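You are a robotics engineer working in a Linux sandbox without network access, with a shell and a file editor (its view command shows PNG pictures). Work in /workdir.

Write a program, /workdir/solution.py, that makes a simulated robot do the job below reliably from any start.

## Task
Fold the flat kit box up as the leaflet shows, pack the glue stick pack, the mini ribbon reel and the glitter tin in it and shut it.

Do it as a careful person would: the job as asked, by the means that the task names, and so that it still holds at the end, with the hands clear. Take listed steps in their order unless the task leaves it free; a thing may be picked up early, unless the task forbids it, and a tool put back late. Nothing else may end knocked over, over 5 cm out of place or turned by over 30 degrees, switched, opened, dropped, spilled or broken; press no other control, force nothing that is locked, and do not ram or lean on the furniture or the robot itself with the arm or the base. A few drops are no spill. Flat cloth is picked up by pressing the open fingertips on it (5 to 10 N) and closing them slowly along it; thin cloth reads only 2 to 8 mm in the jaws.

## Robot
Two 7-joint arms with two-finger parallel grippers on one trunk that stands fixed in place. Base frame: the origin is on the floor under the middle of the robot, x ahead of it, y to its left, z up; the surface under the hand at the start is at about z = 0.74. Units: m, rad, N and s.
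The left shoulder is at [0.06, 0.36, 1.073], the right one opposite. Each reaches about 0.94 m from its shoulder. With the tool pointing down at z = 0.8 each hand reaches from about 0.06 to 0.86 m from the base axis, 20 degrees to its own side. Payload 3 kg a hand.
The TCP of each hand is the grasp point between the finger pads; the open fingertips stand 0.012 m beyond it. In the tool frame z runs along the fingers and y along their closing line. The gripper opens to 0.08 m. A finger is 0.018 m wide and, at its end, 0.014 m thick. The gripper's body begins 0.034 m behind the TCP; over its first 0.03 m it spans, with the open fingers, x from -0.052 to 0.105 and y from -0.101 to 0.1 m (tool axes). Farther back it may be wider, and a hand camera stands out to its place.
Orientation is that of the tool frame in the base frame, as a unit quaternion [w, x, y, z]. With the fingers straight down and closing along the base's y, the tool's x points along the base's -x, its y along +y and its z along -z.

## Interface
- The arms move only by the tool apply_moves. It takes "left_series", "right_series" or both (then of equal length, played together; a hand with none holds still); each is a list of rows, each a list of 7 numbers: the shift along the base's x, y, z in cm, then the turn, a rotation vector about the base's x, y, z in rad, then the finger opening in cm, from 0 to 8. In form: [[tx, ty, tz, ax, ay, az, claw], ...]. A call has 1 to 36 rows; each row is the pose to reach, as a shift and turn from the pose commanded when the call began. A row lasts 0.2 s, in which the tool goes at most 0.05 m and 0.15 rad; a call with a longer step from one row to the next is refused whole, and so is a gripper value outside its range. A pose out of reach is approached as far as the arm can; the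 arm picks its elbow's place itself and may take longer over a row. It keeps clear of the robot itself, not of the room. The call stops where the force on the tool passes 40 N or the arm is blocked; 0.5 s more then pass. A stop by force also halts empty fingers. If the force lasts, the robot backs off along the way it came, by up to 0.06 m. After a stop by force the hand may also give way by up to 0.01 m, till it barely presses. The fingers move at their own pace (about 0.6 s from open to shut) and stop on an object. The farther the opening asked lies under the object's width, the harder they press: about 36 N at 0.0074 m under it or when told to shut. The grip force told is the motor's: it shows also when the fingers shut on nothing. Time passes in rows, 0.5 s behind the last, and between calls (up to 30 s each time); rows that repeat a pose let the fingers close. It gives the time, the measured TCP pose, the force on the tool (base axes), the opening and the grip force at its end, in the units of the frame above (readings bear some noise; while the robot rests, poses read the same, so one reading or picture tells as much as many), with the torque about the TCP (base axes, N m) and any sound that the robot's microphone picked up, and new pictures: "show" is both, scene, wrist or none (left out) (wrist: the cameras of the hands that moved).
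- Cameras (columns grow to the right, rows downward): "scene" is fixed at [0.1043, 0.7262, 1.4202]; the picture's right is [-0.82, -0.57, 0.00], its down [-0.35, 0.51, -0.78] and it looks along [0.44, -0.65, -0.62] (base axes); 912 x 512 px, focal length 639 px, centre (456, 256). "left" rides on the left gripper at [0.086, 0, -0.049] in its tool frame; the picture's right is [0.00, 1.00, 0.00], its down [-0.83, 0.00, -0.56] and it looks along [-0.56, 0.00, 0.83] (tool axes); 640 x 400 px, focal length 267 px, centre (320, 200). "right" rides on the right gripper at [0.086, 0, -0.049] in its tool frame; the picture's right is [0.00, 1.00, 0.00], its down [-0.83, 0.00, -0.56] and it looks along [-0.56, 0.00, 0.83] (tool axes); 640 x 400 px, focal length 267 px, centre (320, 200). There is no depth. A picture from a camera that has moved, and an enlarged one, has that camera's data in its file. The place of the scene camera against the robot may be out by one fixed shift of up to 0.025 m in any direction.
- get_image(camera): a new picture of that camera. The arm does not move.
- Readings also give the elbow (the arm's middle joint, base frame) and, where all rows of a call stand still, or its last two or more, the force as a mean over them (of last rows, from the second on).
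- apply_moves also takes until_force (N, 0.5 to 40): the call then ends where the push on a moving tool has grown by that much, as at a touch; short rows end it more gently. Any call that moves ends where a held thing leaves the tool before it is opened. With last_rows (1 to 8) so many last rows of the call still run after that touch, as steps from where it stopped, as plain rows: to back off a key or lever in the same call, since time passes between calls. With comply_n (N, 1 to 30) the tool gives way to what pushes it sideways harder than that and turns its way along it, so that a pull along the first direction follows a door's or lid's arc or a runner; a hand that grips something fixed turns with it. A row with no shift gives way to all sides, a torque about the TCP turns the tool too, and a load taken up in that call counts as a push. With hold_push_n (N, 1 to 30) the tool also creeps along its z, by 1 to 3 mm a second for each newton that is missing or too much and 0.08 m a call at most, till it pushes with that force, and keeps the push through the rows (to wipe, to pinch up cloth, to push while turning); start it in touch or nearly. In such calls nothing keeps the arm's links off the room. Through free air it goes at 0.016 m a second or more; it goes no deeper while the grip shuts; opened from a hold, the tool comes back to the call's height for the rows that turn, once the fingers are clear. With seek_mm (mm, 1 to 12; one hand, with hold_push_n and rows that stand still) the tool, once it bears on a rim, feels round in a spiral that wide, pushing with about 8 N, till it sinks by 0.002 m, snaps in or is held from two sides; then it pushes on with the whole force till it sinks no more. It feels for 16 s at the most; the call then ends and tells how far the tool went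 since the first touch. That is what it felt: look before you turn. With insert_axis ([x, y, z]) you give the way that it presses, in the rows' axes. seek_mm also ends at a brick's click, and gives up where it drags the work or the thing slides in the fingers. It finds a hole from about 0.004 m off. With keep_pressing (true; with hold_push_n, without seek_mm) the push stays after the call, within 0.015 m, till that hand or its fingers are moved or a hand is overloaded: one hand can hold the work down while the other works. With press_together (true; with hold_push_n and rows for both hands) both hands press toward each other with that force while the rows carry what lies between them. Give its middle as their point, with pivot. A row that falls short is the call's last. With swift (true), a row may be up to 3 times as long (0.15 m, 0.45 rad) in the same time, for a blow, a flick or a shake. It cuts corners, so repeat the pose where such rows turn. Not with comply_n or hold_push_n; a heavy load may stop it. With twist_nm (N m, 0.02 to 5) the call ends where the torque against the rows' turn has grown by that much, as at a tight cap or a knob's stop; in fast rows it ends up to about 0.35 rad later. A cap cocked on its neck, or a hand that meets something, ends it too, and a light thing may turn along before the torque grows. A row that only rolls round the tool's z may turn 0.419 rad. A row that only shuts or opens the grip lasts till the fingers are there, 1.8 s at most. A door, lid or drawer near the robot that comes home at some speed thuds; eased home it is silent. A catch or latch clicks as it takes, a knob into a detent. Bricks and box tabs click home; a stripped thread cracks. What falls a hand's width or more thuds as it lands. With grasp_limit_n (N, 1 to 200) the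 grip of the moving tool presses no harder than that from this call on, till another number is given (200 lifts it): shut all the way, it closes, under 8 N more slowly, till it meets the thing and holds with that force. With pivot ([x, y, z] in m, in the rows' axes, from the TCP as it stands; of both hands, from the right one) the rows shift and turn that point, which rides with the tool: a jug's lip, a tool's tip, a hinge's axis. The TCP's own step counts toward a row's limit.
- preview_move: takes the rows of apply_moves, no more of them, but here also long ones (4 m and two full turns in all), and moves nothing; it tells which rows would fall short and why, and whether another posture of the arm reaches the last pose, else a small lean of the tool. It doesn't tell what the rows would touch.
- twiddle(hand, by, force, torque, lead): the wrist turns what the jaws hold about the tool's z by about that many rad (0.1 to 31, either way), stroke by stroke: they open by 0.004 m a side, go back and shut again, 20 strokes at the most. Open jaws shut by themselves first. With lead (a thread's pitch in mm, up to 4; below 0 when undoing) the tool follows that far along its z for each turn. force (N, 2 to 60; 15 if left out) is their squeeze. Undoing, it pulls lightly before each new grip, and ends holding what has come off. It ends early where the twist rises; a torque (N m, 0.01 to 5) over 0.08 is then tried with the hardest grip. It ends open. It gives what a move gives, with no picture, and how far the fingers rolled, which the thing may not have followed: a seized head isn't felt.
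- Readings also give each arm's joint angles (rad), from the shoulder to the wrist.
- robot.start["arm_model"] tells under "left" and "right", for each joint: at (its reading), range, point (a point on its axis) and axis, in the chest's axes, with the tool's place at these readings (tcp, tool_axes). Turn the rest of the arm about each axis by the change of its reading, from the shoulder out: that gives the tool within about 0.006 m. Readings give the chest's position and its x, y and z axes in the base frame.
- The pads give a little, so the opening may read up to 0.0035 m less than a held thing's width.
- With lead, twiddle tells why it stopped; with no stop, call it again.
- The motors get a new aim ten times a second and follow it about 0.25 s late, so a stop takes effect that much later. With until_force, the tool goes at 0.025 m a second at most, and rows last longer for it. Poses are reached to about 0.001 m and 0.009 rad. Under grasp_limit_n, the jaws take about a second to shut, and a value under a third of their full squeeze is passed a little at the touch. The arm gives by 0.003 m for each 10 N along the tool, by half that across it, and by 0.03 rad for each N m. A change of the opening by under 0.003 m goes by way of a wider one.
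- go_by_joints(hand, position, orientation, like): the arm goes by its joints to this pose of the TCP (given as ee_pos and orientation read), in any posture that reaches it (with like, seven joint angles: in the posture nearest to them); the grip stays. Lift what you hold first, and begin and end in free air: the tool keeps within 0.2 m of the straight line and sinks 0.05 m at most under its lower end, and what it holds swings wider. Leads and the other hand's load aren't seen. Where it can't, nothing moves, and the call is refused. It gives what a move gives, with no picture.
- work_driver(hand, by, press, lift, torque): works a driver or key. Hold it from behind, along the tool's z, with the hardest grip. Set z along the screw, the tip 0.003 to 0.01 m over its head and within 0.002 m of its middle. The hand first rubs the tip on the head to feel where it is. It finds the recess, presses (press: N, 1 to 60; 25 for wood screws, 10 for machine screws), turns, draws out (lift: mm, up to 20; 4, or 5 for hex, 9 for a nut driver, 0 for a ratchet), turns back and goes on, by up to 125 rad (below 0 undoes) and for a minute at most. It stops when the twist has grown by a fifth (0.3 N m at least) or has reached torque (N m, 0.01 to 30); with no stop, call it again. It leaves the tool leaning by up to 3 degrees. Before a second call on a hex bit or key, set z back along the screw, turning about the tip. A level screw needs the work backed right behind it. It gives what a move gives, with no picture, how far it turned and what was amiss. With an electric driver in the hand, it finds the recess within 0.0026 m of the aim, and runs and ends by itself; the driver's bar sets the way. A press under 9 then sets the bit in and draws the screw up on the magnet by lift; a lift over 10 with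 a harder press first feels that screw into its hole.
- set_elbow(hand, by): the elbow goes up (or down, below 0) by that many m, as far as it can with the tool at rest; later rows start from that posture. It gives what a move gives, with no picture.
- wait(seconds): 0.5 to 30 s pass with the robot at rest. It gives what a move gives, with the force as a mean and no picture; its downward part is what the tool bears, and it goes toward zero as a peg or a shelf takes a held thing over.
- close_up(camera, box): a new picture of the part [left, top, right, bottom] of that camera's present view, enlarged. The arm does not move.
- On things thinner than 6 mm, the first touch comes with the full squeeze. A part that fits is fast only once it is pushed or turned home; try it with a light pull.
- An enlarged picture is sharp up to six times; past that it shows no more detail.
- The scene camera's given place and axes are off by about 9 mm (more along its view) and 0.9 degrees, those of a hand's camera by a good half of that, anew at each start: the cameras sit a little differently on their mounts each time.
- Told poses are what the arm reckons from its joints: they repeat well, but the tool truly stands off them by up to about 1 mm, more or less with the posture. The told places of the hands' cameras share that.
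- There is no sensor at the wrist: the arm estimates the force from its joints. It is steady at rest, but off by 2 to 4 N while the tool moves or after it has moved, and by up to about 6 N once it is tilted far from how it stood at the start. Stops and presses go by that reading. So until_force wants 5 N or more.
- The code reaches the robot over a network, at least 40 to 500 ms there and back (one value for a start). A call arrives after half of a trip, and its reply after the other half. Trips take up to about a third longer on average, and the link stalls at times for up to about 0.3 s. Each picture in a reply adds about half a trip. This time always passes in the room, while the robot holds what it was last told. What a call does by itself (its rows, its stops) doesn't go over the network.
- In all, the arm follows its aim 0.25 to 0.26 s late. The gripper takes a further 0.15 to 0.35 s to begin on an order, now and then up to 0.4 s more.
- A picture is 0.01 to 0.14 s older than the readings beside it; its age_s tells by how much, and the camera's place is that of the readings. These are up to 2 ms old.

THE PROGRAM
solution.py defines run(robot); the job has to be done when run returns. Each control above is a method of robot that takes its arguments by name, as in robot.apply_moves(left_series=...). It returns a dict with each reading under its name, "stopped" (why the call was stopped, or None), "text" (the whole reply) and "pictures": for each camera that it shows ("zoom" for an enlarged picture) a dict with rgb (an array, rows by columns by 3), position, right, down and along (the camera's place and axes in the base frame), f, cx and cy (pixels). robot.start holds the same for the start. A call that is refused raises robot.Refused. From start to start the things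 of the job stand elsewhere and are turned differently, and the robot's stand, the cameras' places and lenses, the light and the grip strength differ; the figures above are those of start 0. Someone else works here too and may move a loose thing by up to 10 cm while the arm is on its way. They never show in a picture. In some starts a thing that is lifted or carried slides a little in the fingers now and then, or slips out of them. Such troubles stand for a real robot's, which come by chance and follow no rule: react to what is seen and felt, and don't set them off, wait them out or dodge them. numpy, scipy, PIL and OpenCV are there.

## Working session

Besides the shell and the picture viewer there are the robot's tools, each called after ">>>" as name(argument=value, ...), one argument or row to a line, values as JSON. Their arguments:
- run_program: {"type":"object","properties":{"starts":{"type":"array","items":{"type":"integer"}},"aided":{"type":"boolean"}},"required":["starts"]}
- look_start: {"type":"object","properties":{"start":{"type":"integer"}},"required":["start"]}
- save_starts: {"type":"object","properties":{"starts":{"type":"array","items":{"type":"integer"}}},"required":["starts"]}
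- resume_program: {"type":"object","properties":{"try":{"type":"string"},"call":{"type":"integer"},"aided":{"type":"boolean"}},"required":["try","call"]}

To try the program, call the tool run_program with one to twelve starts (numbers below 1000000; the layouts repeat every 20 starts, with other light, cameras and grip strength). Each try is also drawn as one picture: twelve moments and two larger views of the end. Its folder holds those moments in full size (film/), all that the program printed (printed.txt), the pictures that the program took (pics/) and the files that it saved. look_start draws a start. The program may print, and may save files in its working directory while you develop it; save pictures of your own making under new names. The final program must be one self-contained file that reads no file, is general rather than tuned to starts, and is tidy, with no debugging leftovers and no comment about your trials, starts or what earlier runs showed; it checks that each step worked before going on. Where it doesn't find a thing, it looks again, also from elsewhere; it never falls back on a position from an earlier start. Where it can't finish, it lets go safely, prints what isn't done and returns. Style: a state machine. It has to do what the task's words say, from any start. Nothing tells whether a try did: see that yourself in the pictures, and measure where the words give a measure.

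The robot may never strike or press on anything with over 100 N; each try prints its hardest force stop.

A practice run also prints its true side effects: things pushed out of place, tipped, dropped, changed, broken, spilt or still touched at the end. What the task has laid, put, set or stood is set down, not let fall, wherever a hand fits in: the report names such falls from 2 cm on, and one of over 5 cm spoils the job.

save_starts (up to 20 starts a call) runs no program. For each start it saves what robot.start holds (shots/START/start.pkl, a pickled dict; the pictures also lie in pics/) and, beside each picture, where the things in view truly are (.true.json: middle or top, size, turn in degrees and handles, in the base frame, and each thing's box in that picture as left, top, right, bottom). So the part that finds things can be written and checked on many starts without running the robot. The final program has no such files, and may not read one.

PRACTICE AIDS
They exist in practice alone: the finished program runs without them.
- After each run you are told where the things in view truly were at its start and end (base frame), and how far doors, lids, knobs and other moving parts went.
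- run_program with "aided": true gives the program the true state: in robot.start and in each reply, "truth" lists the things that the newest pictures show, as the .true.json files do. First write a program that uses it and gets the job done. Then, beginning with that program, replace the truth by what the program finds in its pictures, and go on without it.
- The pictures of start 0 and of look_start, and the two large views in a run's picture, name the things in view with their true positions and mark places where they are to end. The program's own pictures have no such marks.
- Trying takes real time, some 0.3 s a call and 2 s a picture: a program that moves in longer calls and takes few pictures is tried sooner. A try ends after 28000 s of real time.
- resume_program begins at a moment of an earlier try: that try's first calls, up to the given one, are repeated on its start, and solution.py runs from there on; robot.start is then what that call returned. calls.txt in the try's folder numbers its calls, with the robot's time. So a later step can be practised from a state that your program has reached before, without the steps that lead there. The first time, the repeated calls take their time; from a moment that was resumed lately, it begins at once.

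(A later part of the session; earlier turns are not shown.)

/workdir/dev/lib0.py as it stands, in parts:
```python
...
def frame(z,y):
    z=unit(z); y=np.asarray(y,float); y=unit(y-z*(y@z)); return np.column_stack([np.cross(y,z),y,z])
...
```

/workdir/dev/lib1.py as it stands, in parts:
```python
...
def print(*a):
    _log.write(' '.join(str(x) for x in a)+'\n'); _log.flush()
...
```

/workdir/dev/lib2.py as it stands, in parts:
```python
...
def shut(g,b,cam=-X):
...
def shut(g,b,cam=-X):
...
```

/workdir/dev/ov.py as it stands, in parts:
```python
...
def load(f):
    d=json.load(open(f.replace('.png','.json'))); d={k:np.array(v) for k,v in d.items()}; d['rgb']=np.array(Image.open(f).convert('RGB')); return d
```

View /workdir/pics/tmp.png

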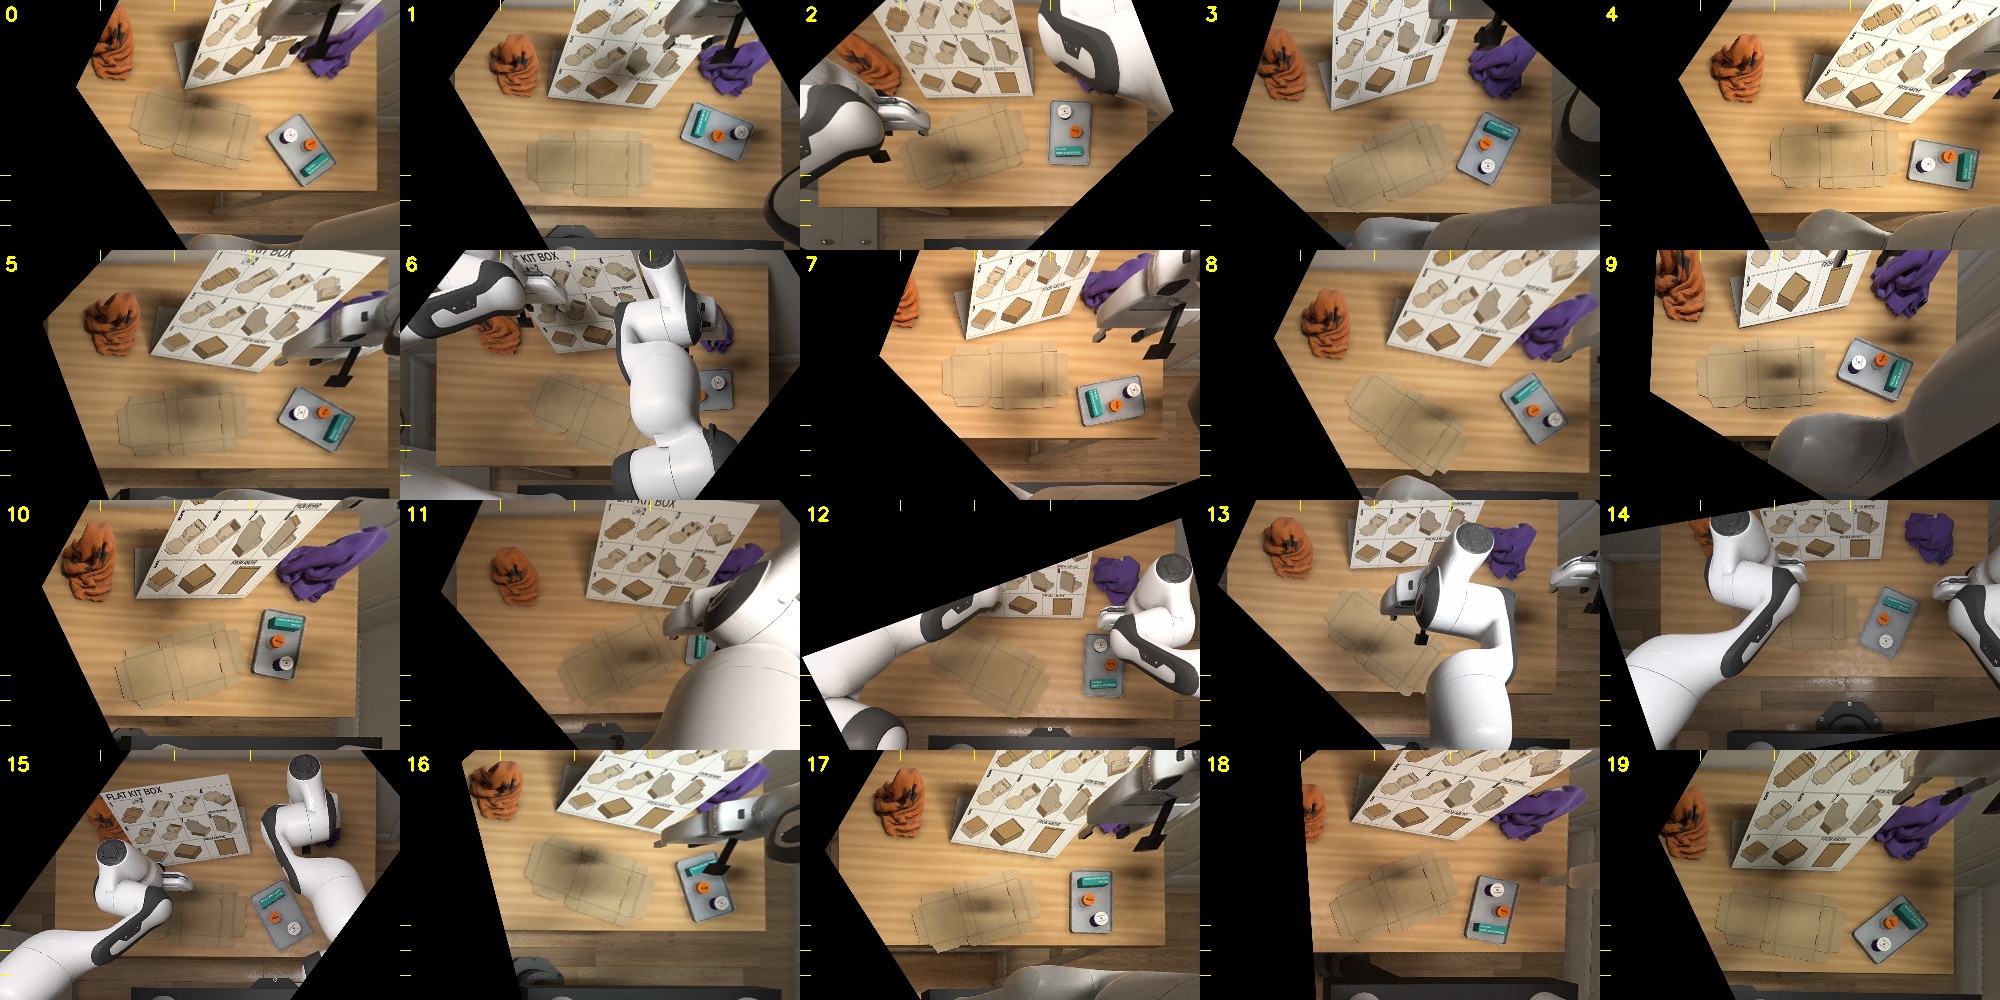

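```bash
cd /workdir; f(){ cut -c1-150 $1/log.txt | grep -v '^fly' | sed -E 's/ (B|Lid|lw|rw|fl)=-?[01]\b//g; s/ e \[[^]]*\]//; s/\[ +/[/g; s/ +/ /g' | grep -v "^ *$" | awk '/^##/{printf " %s",$0;next}{printf "\n%s",$0}END{print ""}'; }; ls -d runs/04*; for r in runs/046_start1 runs/047_start1; do echo $r; f $r | tail -24; done
```

```text
runs/040_start1
runs/041_start1
runs/042_start1
runs/043_start1
runs/044_start1
runs/045_start1
runs/046_start1
runs/047_start1
runs/048_start1
runs/049_start1
runs/046_start1
 ## 6 rest t0 L=75 R=78 lf=91 rf=91 lb=88 rb=91 F=45 T=5 I=22
eartouch l [0.7 78.7 48.8] F [2. 0.3 2.6] w 80.0 0.1
ear l [-0.2 78.4 39. ] F [-1.1 0.9 10.4] w 56.9 0.1 ## 16 t0 L=88 R=87 lf=91 rf=90 lb=89 rb=92 F=44 T=5 I=22
hold l [-0.1 78.3 38. ] F [0.2 1.1 12.5] w 56.6 0.1 ## 18 t0 L=89 R=88 lf=91 rf=90 lb=89 rb=91 F=44 T=5 I=22
p r [0.9 -60.5 31.7] F [1. -0.1 5.7] w 47.1 0.6 ## 27 t0 L=90 R=89 lf=93 rf=92 lb=89 rb=92 F=91 T=53 I=55
p r [0.7 -63.6 24.7] F [0. 1.5 5.2] w 37.4 1.0 ## 29 t0 L=90 R=89 lf=91 rf=91 lb=90 rb=93 F=90 T=67 I=62
NOTE ['stopped in row 1 (right hand): the held thing left the tool; the commanded pose is now the measured one']
p r [0.1 -68.4 20.8] F [-0.3 1.8 4.7] w 35.1 5.5 ## 32 t0 L=90 R=89 lf=89 rf=89 lb=90 rb=93 F=85 T=73 I=64
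NOTE ['stopped in row 1 (right hand): the held thing left the tool; the commanded pose is now the measured one']
p r [0. -71.3 19. ] F [-0.5 4.6 1.1] w 22.6 1.8 ## 35 t0 L=91 R=90 lf=90 rf=90 lb=92 rb=95 F=88 T=73 I=86
p r [0.3 -74.2 18.1] F [-0.3 4.9 -0.3] w 16.1 1.9 ## 37 t0 L=91 R=90 lf=90 rf=90 lb=91 rb=94 F=89 T=73 I=95
p r [0.3 -79.8 18. ] F [-1.3 4.6 -0.1] w 9.0 25.7 ## 39 t0 L=91 R=90 lf=90 rf=90 lb=88 rb=90 F=90 T=69 I=111
p r [0.3 -79.3 18.3] F [-2.5 -2.2 2.7] w 10.1 3.7 ## 41 t0 L=91 R=90 lf=90 rf=90 lb=88 rb=90 F=90 T=69 I=110
p r [0.5 -79.6 14.1] F [-1. -0.7 5.4] w 9.9 2.9 ## 43 t0 L=91 R=90 lf=90 rf=90 lb=87 rb=90 F=90 T=70 I=108
p r [0.3 -79.6 12.4] F [-0.9 -1.5 5.8] w 9.9 3.1 ## 45 t0 L=91 R=90 lf=90 rf=90 lb=87 rb=90 F=90 T=70 I=109
p r [0.5 -79.3 11.8] F [-1.1 -2. 9.9] w 10.0 3.6 ## 47 t0 L=92 R=91 lf=90 rf=90 lb=87 rb=90 F=90 T=71 I=108
p r [0.9 -79.2 10.6] F [-2.8 -4.6 12.1] w 10.1 3.7 ## 49 t0 L=92 R=91 lf=90 rf=90 lb=87 rb=90 F=90 T=71 I=108
p r [1. -79.1 10.1] F [-4.1 -6.9 16.4] w 10.3 4.5 ## 51 t0 L=92 R=91 lf=90 rf=90 lb=87 rb=90 F=90 T=74 I=105 ## 53 open t0 L=92 R=91 lf=90 rf=90 lb=88 rb=91 F=90 T=74 I=105 ## 55 up t0 L=92 R=91 lf=90 rf=90 lb=88 rb=91 F=90 T=74 I=105 ## 58 end t0 L=88 R=90 lf=90 rf=90 lb=87 rb=91 F=90 T=73 I=105 ## 60 end t0 L=88 R=90 lf=90 rf=90 lb=87 rb=91 F=90 T=73 I=105 ## 61 end t0 L=88 R=90 lf=90 rf=90 lb=87 rb=91 F=90 T=73 I=105
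runs/047_start1

touch r [-0.1 -75.5 50.8] F [-0.8 -1.1 1.4] w 0.0 30.6
NOTE ['heard: click, click']
p r [-0.2 -74.2 49.8] F [-3.2 -1.7 10.8] w 0.0 30.8 heard: click, click ## 7 t0 L=92 R=91 lf=90 lb=88 rb=91 F=90 T=80 I=99
['heard: click, click']
p r [-0.2 -74. 49.6] F [-4.5 -3.2 19.4] w 0.0 30.6 ## 9 t0 L=92 R=91 lf=90 lb=88 rb=91 F=91 T=80 I=99
[]
p r [-0. -73.8 48.8] F [-5.1 -3.5 24.1] w 0.0 30.5 ## 11 t0 L=92 R=91 lf=91 lb=88 rb=91 F=91 T=88 I=91
[]
p r [-0.1 -73.6 48.3] F [-6.6 -5.2 29.9] w 0.0 30.5 ## 13 t0 L=92 R=91 lf=91 lb=88 rb=91 F=91 T=94 I=86
[] ## 15 up t0 L=92 R=92 lf=90 lb=88 rb=91 F=89 T=94 I=86 ## 18 up t0 L=91 R=91 lf=90 rf=90 lb=88 rb=91 F=89 T=93 I=86 ## 20 end t0 L=91 R=91 lf=90 rf=90 lb=88 rb=91 F=89 T=93 I=86 ## 21 end t0 L=91 R=91 lf=90 rf=90 lb=88 rb=91 F=89 T=93 I=86 ## 22 end t0 L=91 R=91 lf=90 rf=90 lb=88 rb=91 F=89 T=93 I=86
```

```bash
mkdir -p /workdir/prog; cd /workdir/prog; cat > a_core.py <<'EOF'
"""Folds the flat kit box, packs the three things from the tray in it and shuts it.

Lengths are in mm and angles in degrees. The manoeuvres are written in the box's frame: its origin
lies on the table under the middle of the box's floor, y points to the lid and x to the far side.

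Folded card springs back by about two fifths, so the sides, the ears and the lid's wings are bent
far past square. The lid's flap is not: its spring against the front wall keeps the lid shut.
"""
import re
from typing import NamedTuple

import cv2
import numpy as np
from scipy.optimize import least_squares
from scipy.spatial.transform import Rotation

X, Y, Z = np.eye(3)
TABLE_HEIGHT = 740.0
FINGER_REACH = 12.0   # from the TCP to the fingertips
FINGER_EDGE = 8.5     # from a fingertip's middle to its edge on the camera's side
CAMERA_MOUNT = np.array([86.0, 0.0, -49.0])


class Failed(Exception):
    """A step did not have its effect."""


# ---------------------------------------------------------------- geometry

def cos(degrees):
    return np.cos(np.radians(degrees))


def sin(degrees):
    return np.sin(np.radians(degrees))


def unit(vector):
    return np.asarray(vector, float) / np.linalg.norm(vector)


def wrap(degrees, period=360):
    return (degrees + period / 2) % period - period / 2


def heading(degrees):
    return cos(degrees) * X + sin(degrees) * Y


def rotation(axis, degrees):
    return Rotation.from_rotvec(unit(axis) * np.radians(degrees)).as_matrix()


def rotation_vector(matrix):
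    return Rotation.from_matrix(matrix).as_rotvec()


class Pose(NamedTuple):
    """The TCP's place, the tool's axes and the jaws' opening; None leaves one as it is."""
    p: np.ndarray = None
    R: np.ndarray = None
    w: float = None

    def shifted(self, by):
        return self._replace(p=self.p + by)

    def turned(self, pivot, axis, degrees):
        R = rotation(axis, degrees)
        return Pose(pivot + R @ (self.p - pivot), R @ self.R, self.w)

    def opened(self, w):
        return self._replace(w=max(w, 0.0))

    @property
    def tip(self):
        return self.p + FINGER_REACH * self.R[:, 2]


STAY = Pose()


class Frame:
    """A frame that lies flat on the table."""

    def __init__(self, x, y, yaw, z=TABLE_HEIGHT):
        self.origin, self.yaw, self.R = np.array([x, y, z], float), yaw, rotation(Z, yaw)

    def placed(self, x, y, yaw):
        return Frame(x, y, yaw, self.origin[2])

    def to_base(self, points):
        return np.asarray(points) @ self.R.T + self.origin

    def to_local(self, points):
        return (np.asarray(points) - self.origin) @ self.R

    def pose_to_base(self, pose):
        return Pose(None if pose.p is None else self.to_base(pose.p),
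                    None if pose.R is None else self.R @ pose.R, pose.w)

    def pose_to_local(self, pose):
        return Pose(self.to_local(pose.p), self.R.T @ pose.R, pose.w)


def tool(camera, lean=0, toward=X, tilt=0):
    """Fingers down with the camera on the given side; the wrist leans that way, then tilts."""
    upright = np.column_stack([camera, np.cross(camera, Z), -Z])
    return rotation(np.cross(Z, toward), tilt) @ rotation(np.cross(Z, camera), lean) @ upright


def tip(point, R, w, edge=0.0, finger=None, back=0.0):
    """The pose that puts the fingertips at a point.

    By default that is the spot midway between them. `finger` picks the inner face of the finger
    on that side, `back` goes from there into the finger and `edge` toward the camera.
    """
    side = 0 if finger is None else np.sign(R[:, 1] @ finger)
    return Pose(np.asarray(point, float) - R @ [edge, side * (w / 2 + back), FINGER_REACH], R, w)


def camera_at(point, camera, lean):
    """The pose that puts the hand's camera at a point, with the fingers wide out of its way."""
    R = tool(camera, lean)
    return Pose(np.asarray(point, float) - R @ CAMERA_MOUNT, R, 80)


def on_panel(hinge, outward, angle, r, out=1.5):
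    """A point r from the hinge of a panel raised by the angle; at out=1.5 on its outer face."""
    return (hinge + r * (cos(angle) * outward + sin(angle) * Z)
            + out * (sin(angle) * outward - cos(angle) * Z))


# ---------------------------------------------------------------- the robot

class Kinematics:
    """Finds an elbow-up posture of one arm, well inside its joints' ranges."""

    def __init__(self, start, hand):
        model = start["arm_model"][hand]
        axes, chest = np.array(start["chest axes"]).T, np.array(start["chest position"])
        self.zero, self.range = np.array(model["at"]), np.array(model["range"])
        self.points = 1000 * (np.array(model["point"]) @ axes.T + chest)
        self.axes = np.array([unit(axes @ axis) for axis in model["axis"]])
        self.tcp = 1000 * (axes @ model["tcp"] + chest)
        self.tool_axes = axes @ np.array(model["tool_axes"]).T
        self.side = 1 if hand == "left" else -1

    def forward(self, joints):
        """The TCP, the tool's axes and how far the elbow is swung out from straight up (rad)."""
        R, shift, points = np.eye(3), np.zeros(3), []
        turns = Rotation.from_rotvec(self.axes * (joints - self.zero)[:, None]).as_matrix()
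        for turn, point in zip(turns, self.points):
            points.append(R @ point + shift)
            shift, R = shift + R @ (point - turn @ point), R @ turn
        reach, elbow = unit(points[4] - points[0]), points[3] - points[0]
        up = unit(Z - reach * reach[2])
        swing = np.arctan2(self.side * elbow @ np.cross(up, reach), elbow @ up)
        return R @ self.tcp + shift, R @ self.tool_axes, swing

    def posture(self, pose):
        reach = pose.p - self.points[0]
        bearing = np.arctan2(reach[1], reach[0])
        roll = self.side * (np.arctan2(-pose.R[0, 1], pose.R[1, 1]) - bearing)
        middle = self.range[6].mean()
        low, high = self.range[:, 0] + 0.15, self.range[:, 1] - 0.15
        seed = np.clip([-self.side * bearing, 0.4, 0, 2.1, 0, 0.7, middle + wrap(roll - middle, 2 * np.pi)],
                       low + 0.01, high - 0.01)

        def misfit(joints):
            p, R, swing = self.forward(joints)
            return np.r_[(p - pose.p) / 10, 20 * rotation_vector(R @ pose.R.T),
                         0.5 * (swing - 0.17), 0.03 * (joints - seed)]

        return least_squares(misfit, seed, bounds=(low, high), max_nfev=60).x


class Rig:
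    """Both arms, the newest readings and the frame in which poses are given."""

    def __init__(self, robot):
        self.robot, self.reply, self.frame = robot, robot.start, Frame(0, 0, 0)
        self.left, self.right = Arm(self, "left"), Arm(self, "right")
        self.clicks = 0

    def call(self, control, **arguments):
        try:
            self.reply = getattr(self.robot, control)(**arguments)
        except self.robot.Refused as refusal:
            raise Failed(f"the robot refused a move ({refusal})")
        self.clicks += sum(line.count("click") for line in re.findall(r"heard:.*", self.reply["text"]))

    def rows(self, paths, step):
        """Cuts paths of equally many poses into rows short enough for the robot."""
        rows = {arm: [arm.target] for arm in paths}
        for poses in zip(*paths.values()):
            legs, count = [], 1
            for arm, pose in zip(paths, poses):
                a = rows[arm][-1]
                b = Pose(*(old if new is None else new
                           for old, new in zip(a, self.frame.pose_to_base(pose))))
                turn = rotation_vector(b.R @ a.R.T)
                length = max(np.linalg.norm(b.p - a.p) / step, np.linalg.norm(turn) / 0.12)
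                count = max(count, int(np.ceil(length - 1e-6)))
                legs.append((arm, a, b, turn))
            for arm, a, b, turn in legs:
                rows[arm] += [Pose(a.p + k * (b.p - a.p), Rotation.from_rotvec(k * turn).as_matrix() @ a.R,
                                   a.w + k * (b.w - a.w)) for k in np.arange(1, count + 1) / count]
        return {arm: series[1:] for arm, series in rows.items()}

    def follow(self, paths, step=40, carrying=False, **options):
        """Moves one or both arms along their paths; tells whether a touch asked for ended that."""
        rows = self.rows(paths, step)
        total, done = min(map(len, rows.values())), 0
        for _ in range(total + 10):
            if done == total:
                return False
            part = {arm: series[done:done + 36] for arm, series in rows.items()}
            self.call("apply_moves", **{arm.name + "_series": arm.series(part[arm]) for arm in part}, **options)
            stopped, text = self.reply["stopped"], self.reply["text"]
            short = re.search(r"f[ae]lls? short", text)
            for arm in part:
                arm.target = part[arm][-1]
                if stopped or short or "hold_push_n" in options:
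                    arm.settle()
            if stopped and "left the tool" in stopped and not carrying:
                # Card that slides off a pad counts as a lost load, though it is meant to.
                done += int(re.search(r"in row (\d+)", text).group(1)) - 1
            elif stopped and "until_force" in options:
                return True
            elif stopped or short:
                raise Failed(f"a move was cut short ({stopped or 'out of reach'})")
            else:
                done = min(total, done + 36)
        raise Failed("a move was interrupted again and again")


class Arm:
    """One arm with its gripper and its camera."""

    def __init__(self, rig, name):
        self.rig, self.name = rig, name
        self.kinematics = Kinematics(rig.robot.start, name)
        self.target = self.measured   # the commanded pose, in the base frame
        self.job = None               # what the hand keeps holding between steps
        self.mount = np.zeros(6)      # how far the camera sits off its told place

    def reading(self, key):
        return np.array(self.rig.reply[f"{self.name}_{key}"], float)

    @property
    def measured(self):
        R = Rotation.from_quat(np.roll(self.reading("orientation"), -1)).as_matrix()
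        return Pose(1000 * self.reading("ee_pos"), R, self.width)

    @property
    def aim(self):
        return self.rig.frame.pose_to_local(self.target)

    @property
    def width(self):
        return 1000 * float(self.reading("gripper_width"))

    @property
    def force(self):
        return self.reading("contact_force") @ self.rig.frame.R

    def settle(self):
        """Takes the measured pose for the commanded one, as the robot does after a stop."""
        self.target = self.measured._replace(w=self.target.w)

    def series(self, rows):
        return [[*map(float, (row.p - self.target.p) / 10), *map(float, rotation_vector(row.R @ self.target.R.T)),
                 float(np.clip(row.w / 10, 0, 8))] for row in rows]

    def follow(self, *poses, step=40, **options):
        return self.rig.follow({self: poses}, step, **options)

    def fly(self, pose):
        """Goes through free air to a pose, into a posture that suits what follows."""
        goal = self.rig.frame.pose_to_base(pose)
        self.rig.call("go_by_joints", hand=self.name, position=(goal.p / 1000).tolist(),
                      orientation=np.roll(Rotation.from_matrix(goal.R).as_quat(), 1).tolist(),
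                      like=self.kinematics.posture(goal).tolist())
        self.job = None
        if self.rig.reply["stopped"]:
            self.settle()
            raise Failed(f"the {self.name} arm was stopped on its way ({self.rig.reply['stopped']})")
        self.target = goal._replace(w=self.target.w)
        if abs(pose.w - self.target.w) > 0.5:
            self.follow(Pose(w=pose.w))

    def rise(self, height):
        self.follow(self.aim.shifted(height * Z))

    def touch(self, direction, reach):
        """Creeps on until the hand meets something, and tells whether it did."""
        return self.follow(self.aim.shifted(reach * direction), step=2, until_force=6)

    def push(self, direction, newtons, *poses, step=40, **options):
        """Follows the poses while pushing that way."""
        self.follow(*poses, step=step, hold_push_n=newtons,
                    insert_axis=(self.rig.frame.R @ direction).tolist(), **options)

    def press(self, newtons):
        """Bears down, and goes on doing so until this hand is moved."""
        self.push(-Z, newtons, *[STAY] * 6, keep_pressing=True)

    def press_on(self, pose, newtons):
        """Comes down on something that is expected at the pose, and holds it down."""
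        self.fly(pose.shifted(max(60, 110 - pose.tip[2]) * Z))
        self.follow(pose.shifted(6 * Z))
        if not self.touch(-Z, 12):
            raise Failed("there was nothing to hold down")
        self.press(newtons)

    def look(self):
        self.rig.call("get_image", camera=self.name)
        return View(self.rig.reply["pictures"][self.name], self)
EOF
grep -rhi "short" /workdir/runs/*/log.txt | cut -c1-260 | sort | uniq | head -8; python3 - <<'EOF'
import json
j=json.load(open('/workdir/shots/1/pics/000_left.true.json'))
for f in ('scene','left'):
  for t in json.load(open(f'/workdir/shots/1/pics/000_{f}.true.json'))['things']:
    if t['name'].startswith('flat'): print(t['name'][13:],t.get('size'),t['centre'],t.get('pivot'))
EOF
```

```text
NOTE ["left hand out of reach, approached as far as the arm can: row 14 (row 14: the arm would meet the robot's body; short by 0.001 m and 0.0 rad)"]
NOTE ["right hand out of reach, approached as far as the arm can: row 1 (row 1: the arm would meet the robot's body; short by 0.029 m and 0.0 rad)"]
NOTE ["right hand out of reach, approached as far as the arm can: row 1 (row 1: the arm would meet the robot's body; short by 0.031 m and 0.0 rad)"]
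NOTE ["right hand out of reach, approached as far as the arm can: row 1 (row 1: the arm would meet the robot's body; short by 0.033 m and 0.0 rad)"]
NOTE ["right hand out of reach, approached as far as the arm can: row 1 (row 1: the arm would meet the robot's body; short by 0.034 m and 0.0 rad)"]
NOTE ["right hand out of reach, approached as far as the arm can: row 1 (row 1: the arm would meet the robot's body; short by 0.036 m and 0.0 rad)"]
NOTE ["right hand out of reach, approached as far as the arm can: row 1 (row 1: the arm would meet the robot's body; short by 0.037 m and 0.0 rad)"]
NOTE ["right hand out of reach, approached as far as the arm can: row 1 (row 1: the arm would meet the robot's body; short by 0.039 m and 0.0 rad)"]
 [0.173, 0.163, 0.003] [0.463, 0.198, 0.741] NoneTraceback (most recent call last):
  File "<stdin>", line 5, in <module>
KeyError: 'centre'
```

```bash
cd /workdir; python3 - <<'EOF'
import json
T={}
for s in (1,7,9):
 for f in ('scene','left'):
  for t in json.load(open(f'/workdir/shots/{s}/pics/000_{f}.true.json'))['things']:
    if t['name'].startswith('flat'): T.setdefault(t['name'][13:],t)
for k,t in T.items(): print(k,{a:b for a,b in t.items() if a not in('name','box','box_px','pixels')} if k in('lid','inside') else t.get('size'))
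EOF
ls runs/0[0-2]*/ | head -5; ls runs/*/*.pkl | head -20
```

```text
 [0.173, 0.163, 0.003]
inside {'top': [0.463, 0.2, 0.743], 'size': [0.146, 0.126], 'yaw': -1.0}
right side None
right back ear None
right front ear None
back wall None
front wall None
right lid wing None
wall top None
inner wall None
left side None
left front ear None
left back ear None
left lid wing None
runs/002_start7/:
calls.txt
film
film.png
pics
runs/003_start4/leaf.pkl
runs/003_start4/leaf0.pkl
runs/003_start4/leaf1.pkl
runs/003_start4/leaf2.pkl
runs/003_start4/leaf3.pkl
runs/003_start4/leaf4.pkl
runs/003_start4/top0.pkl
runs/003_start4/top0a.pkl
runs/003_start4/top0b.pkl
runs/003_start4/top1.pkl
runs/003_start4/top1a.pkl
runs/003_start4/top1b.pkl
runs/003_start4/top2.pkl
runs/003_start4/top2a.pkl
runs/003_start4/top2b.pkl
runs/004_start7/s0.pkl
runs/004_start7/s1.pkl
runs/004_start7/s2.pkl
runs/004_start7/s3.pkl
runs/011_start1/s.pkl
```

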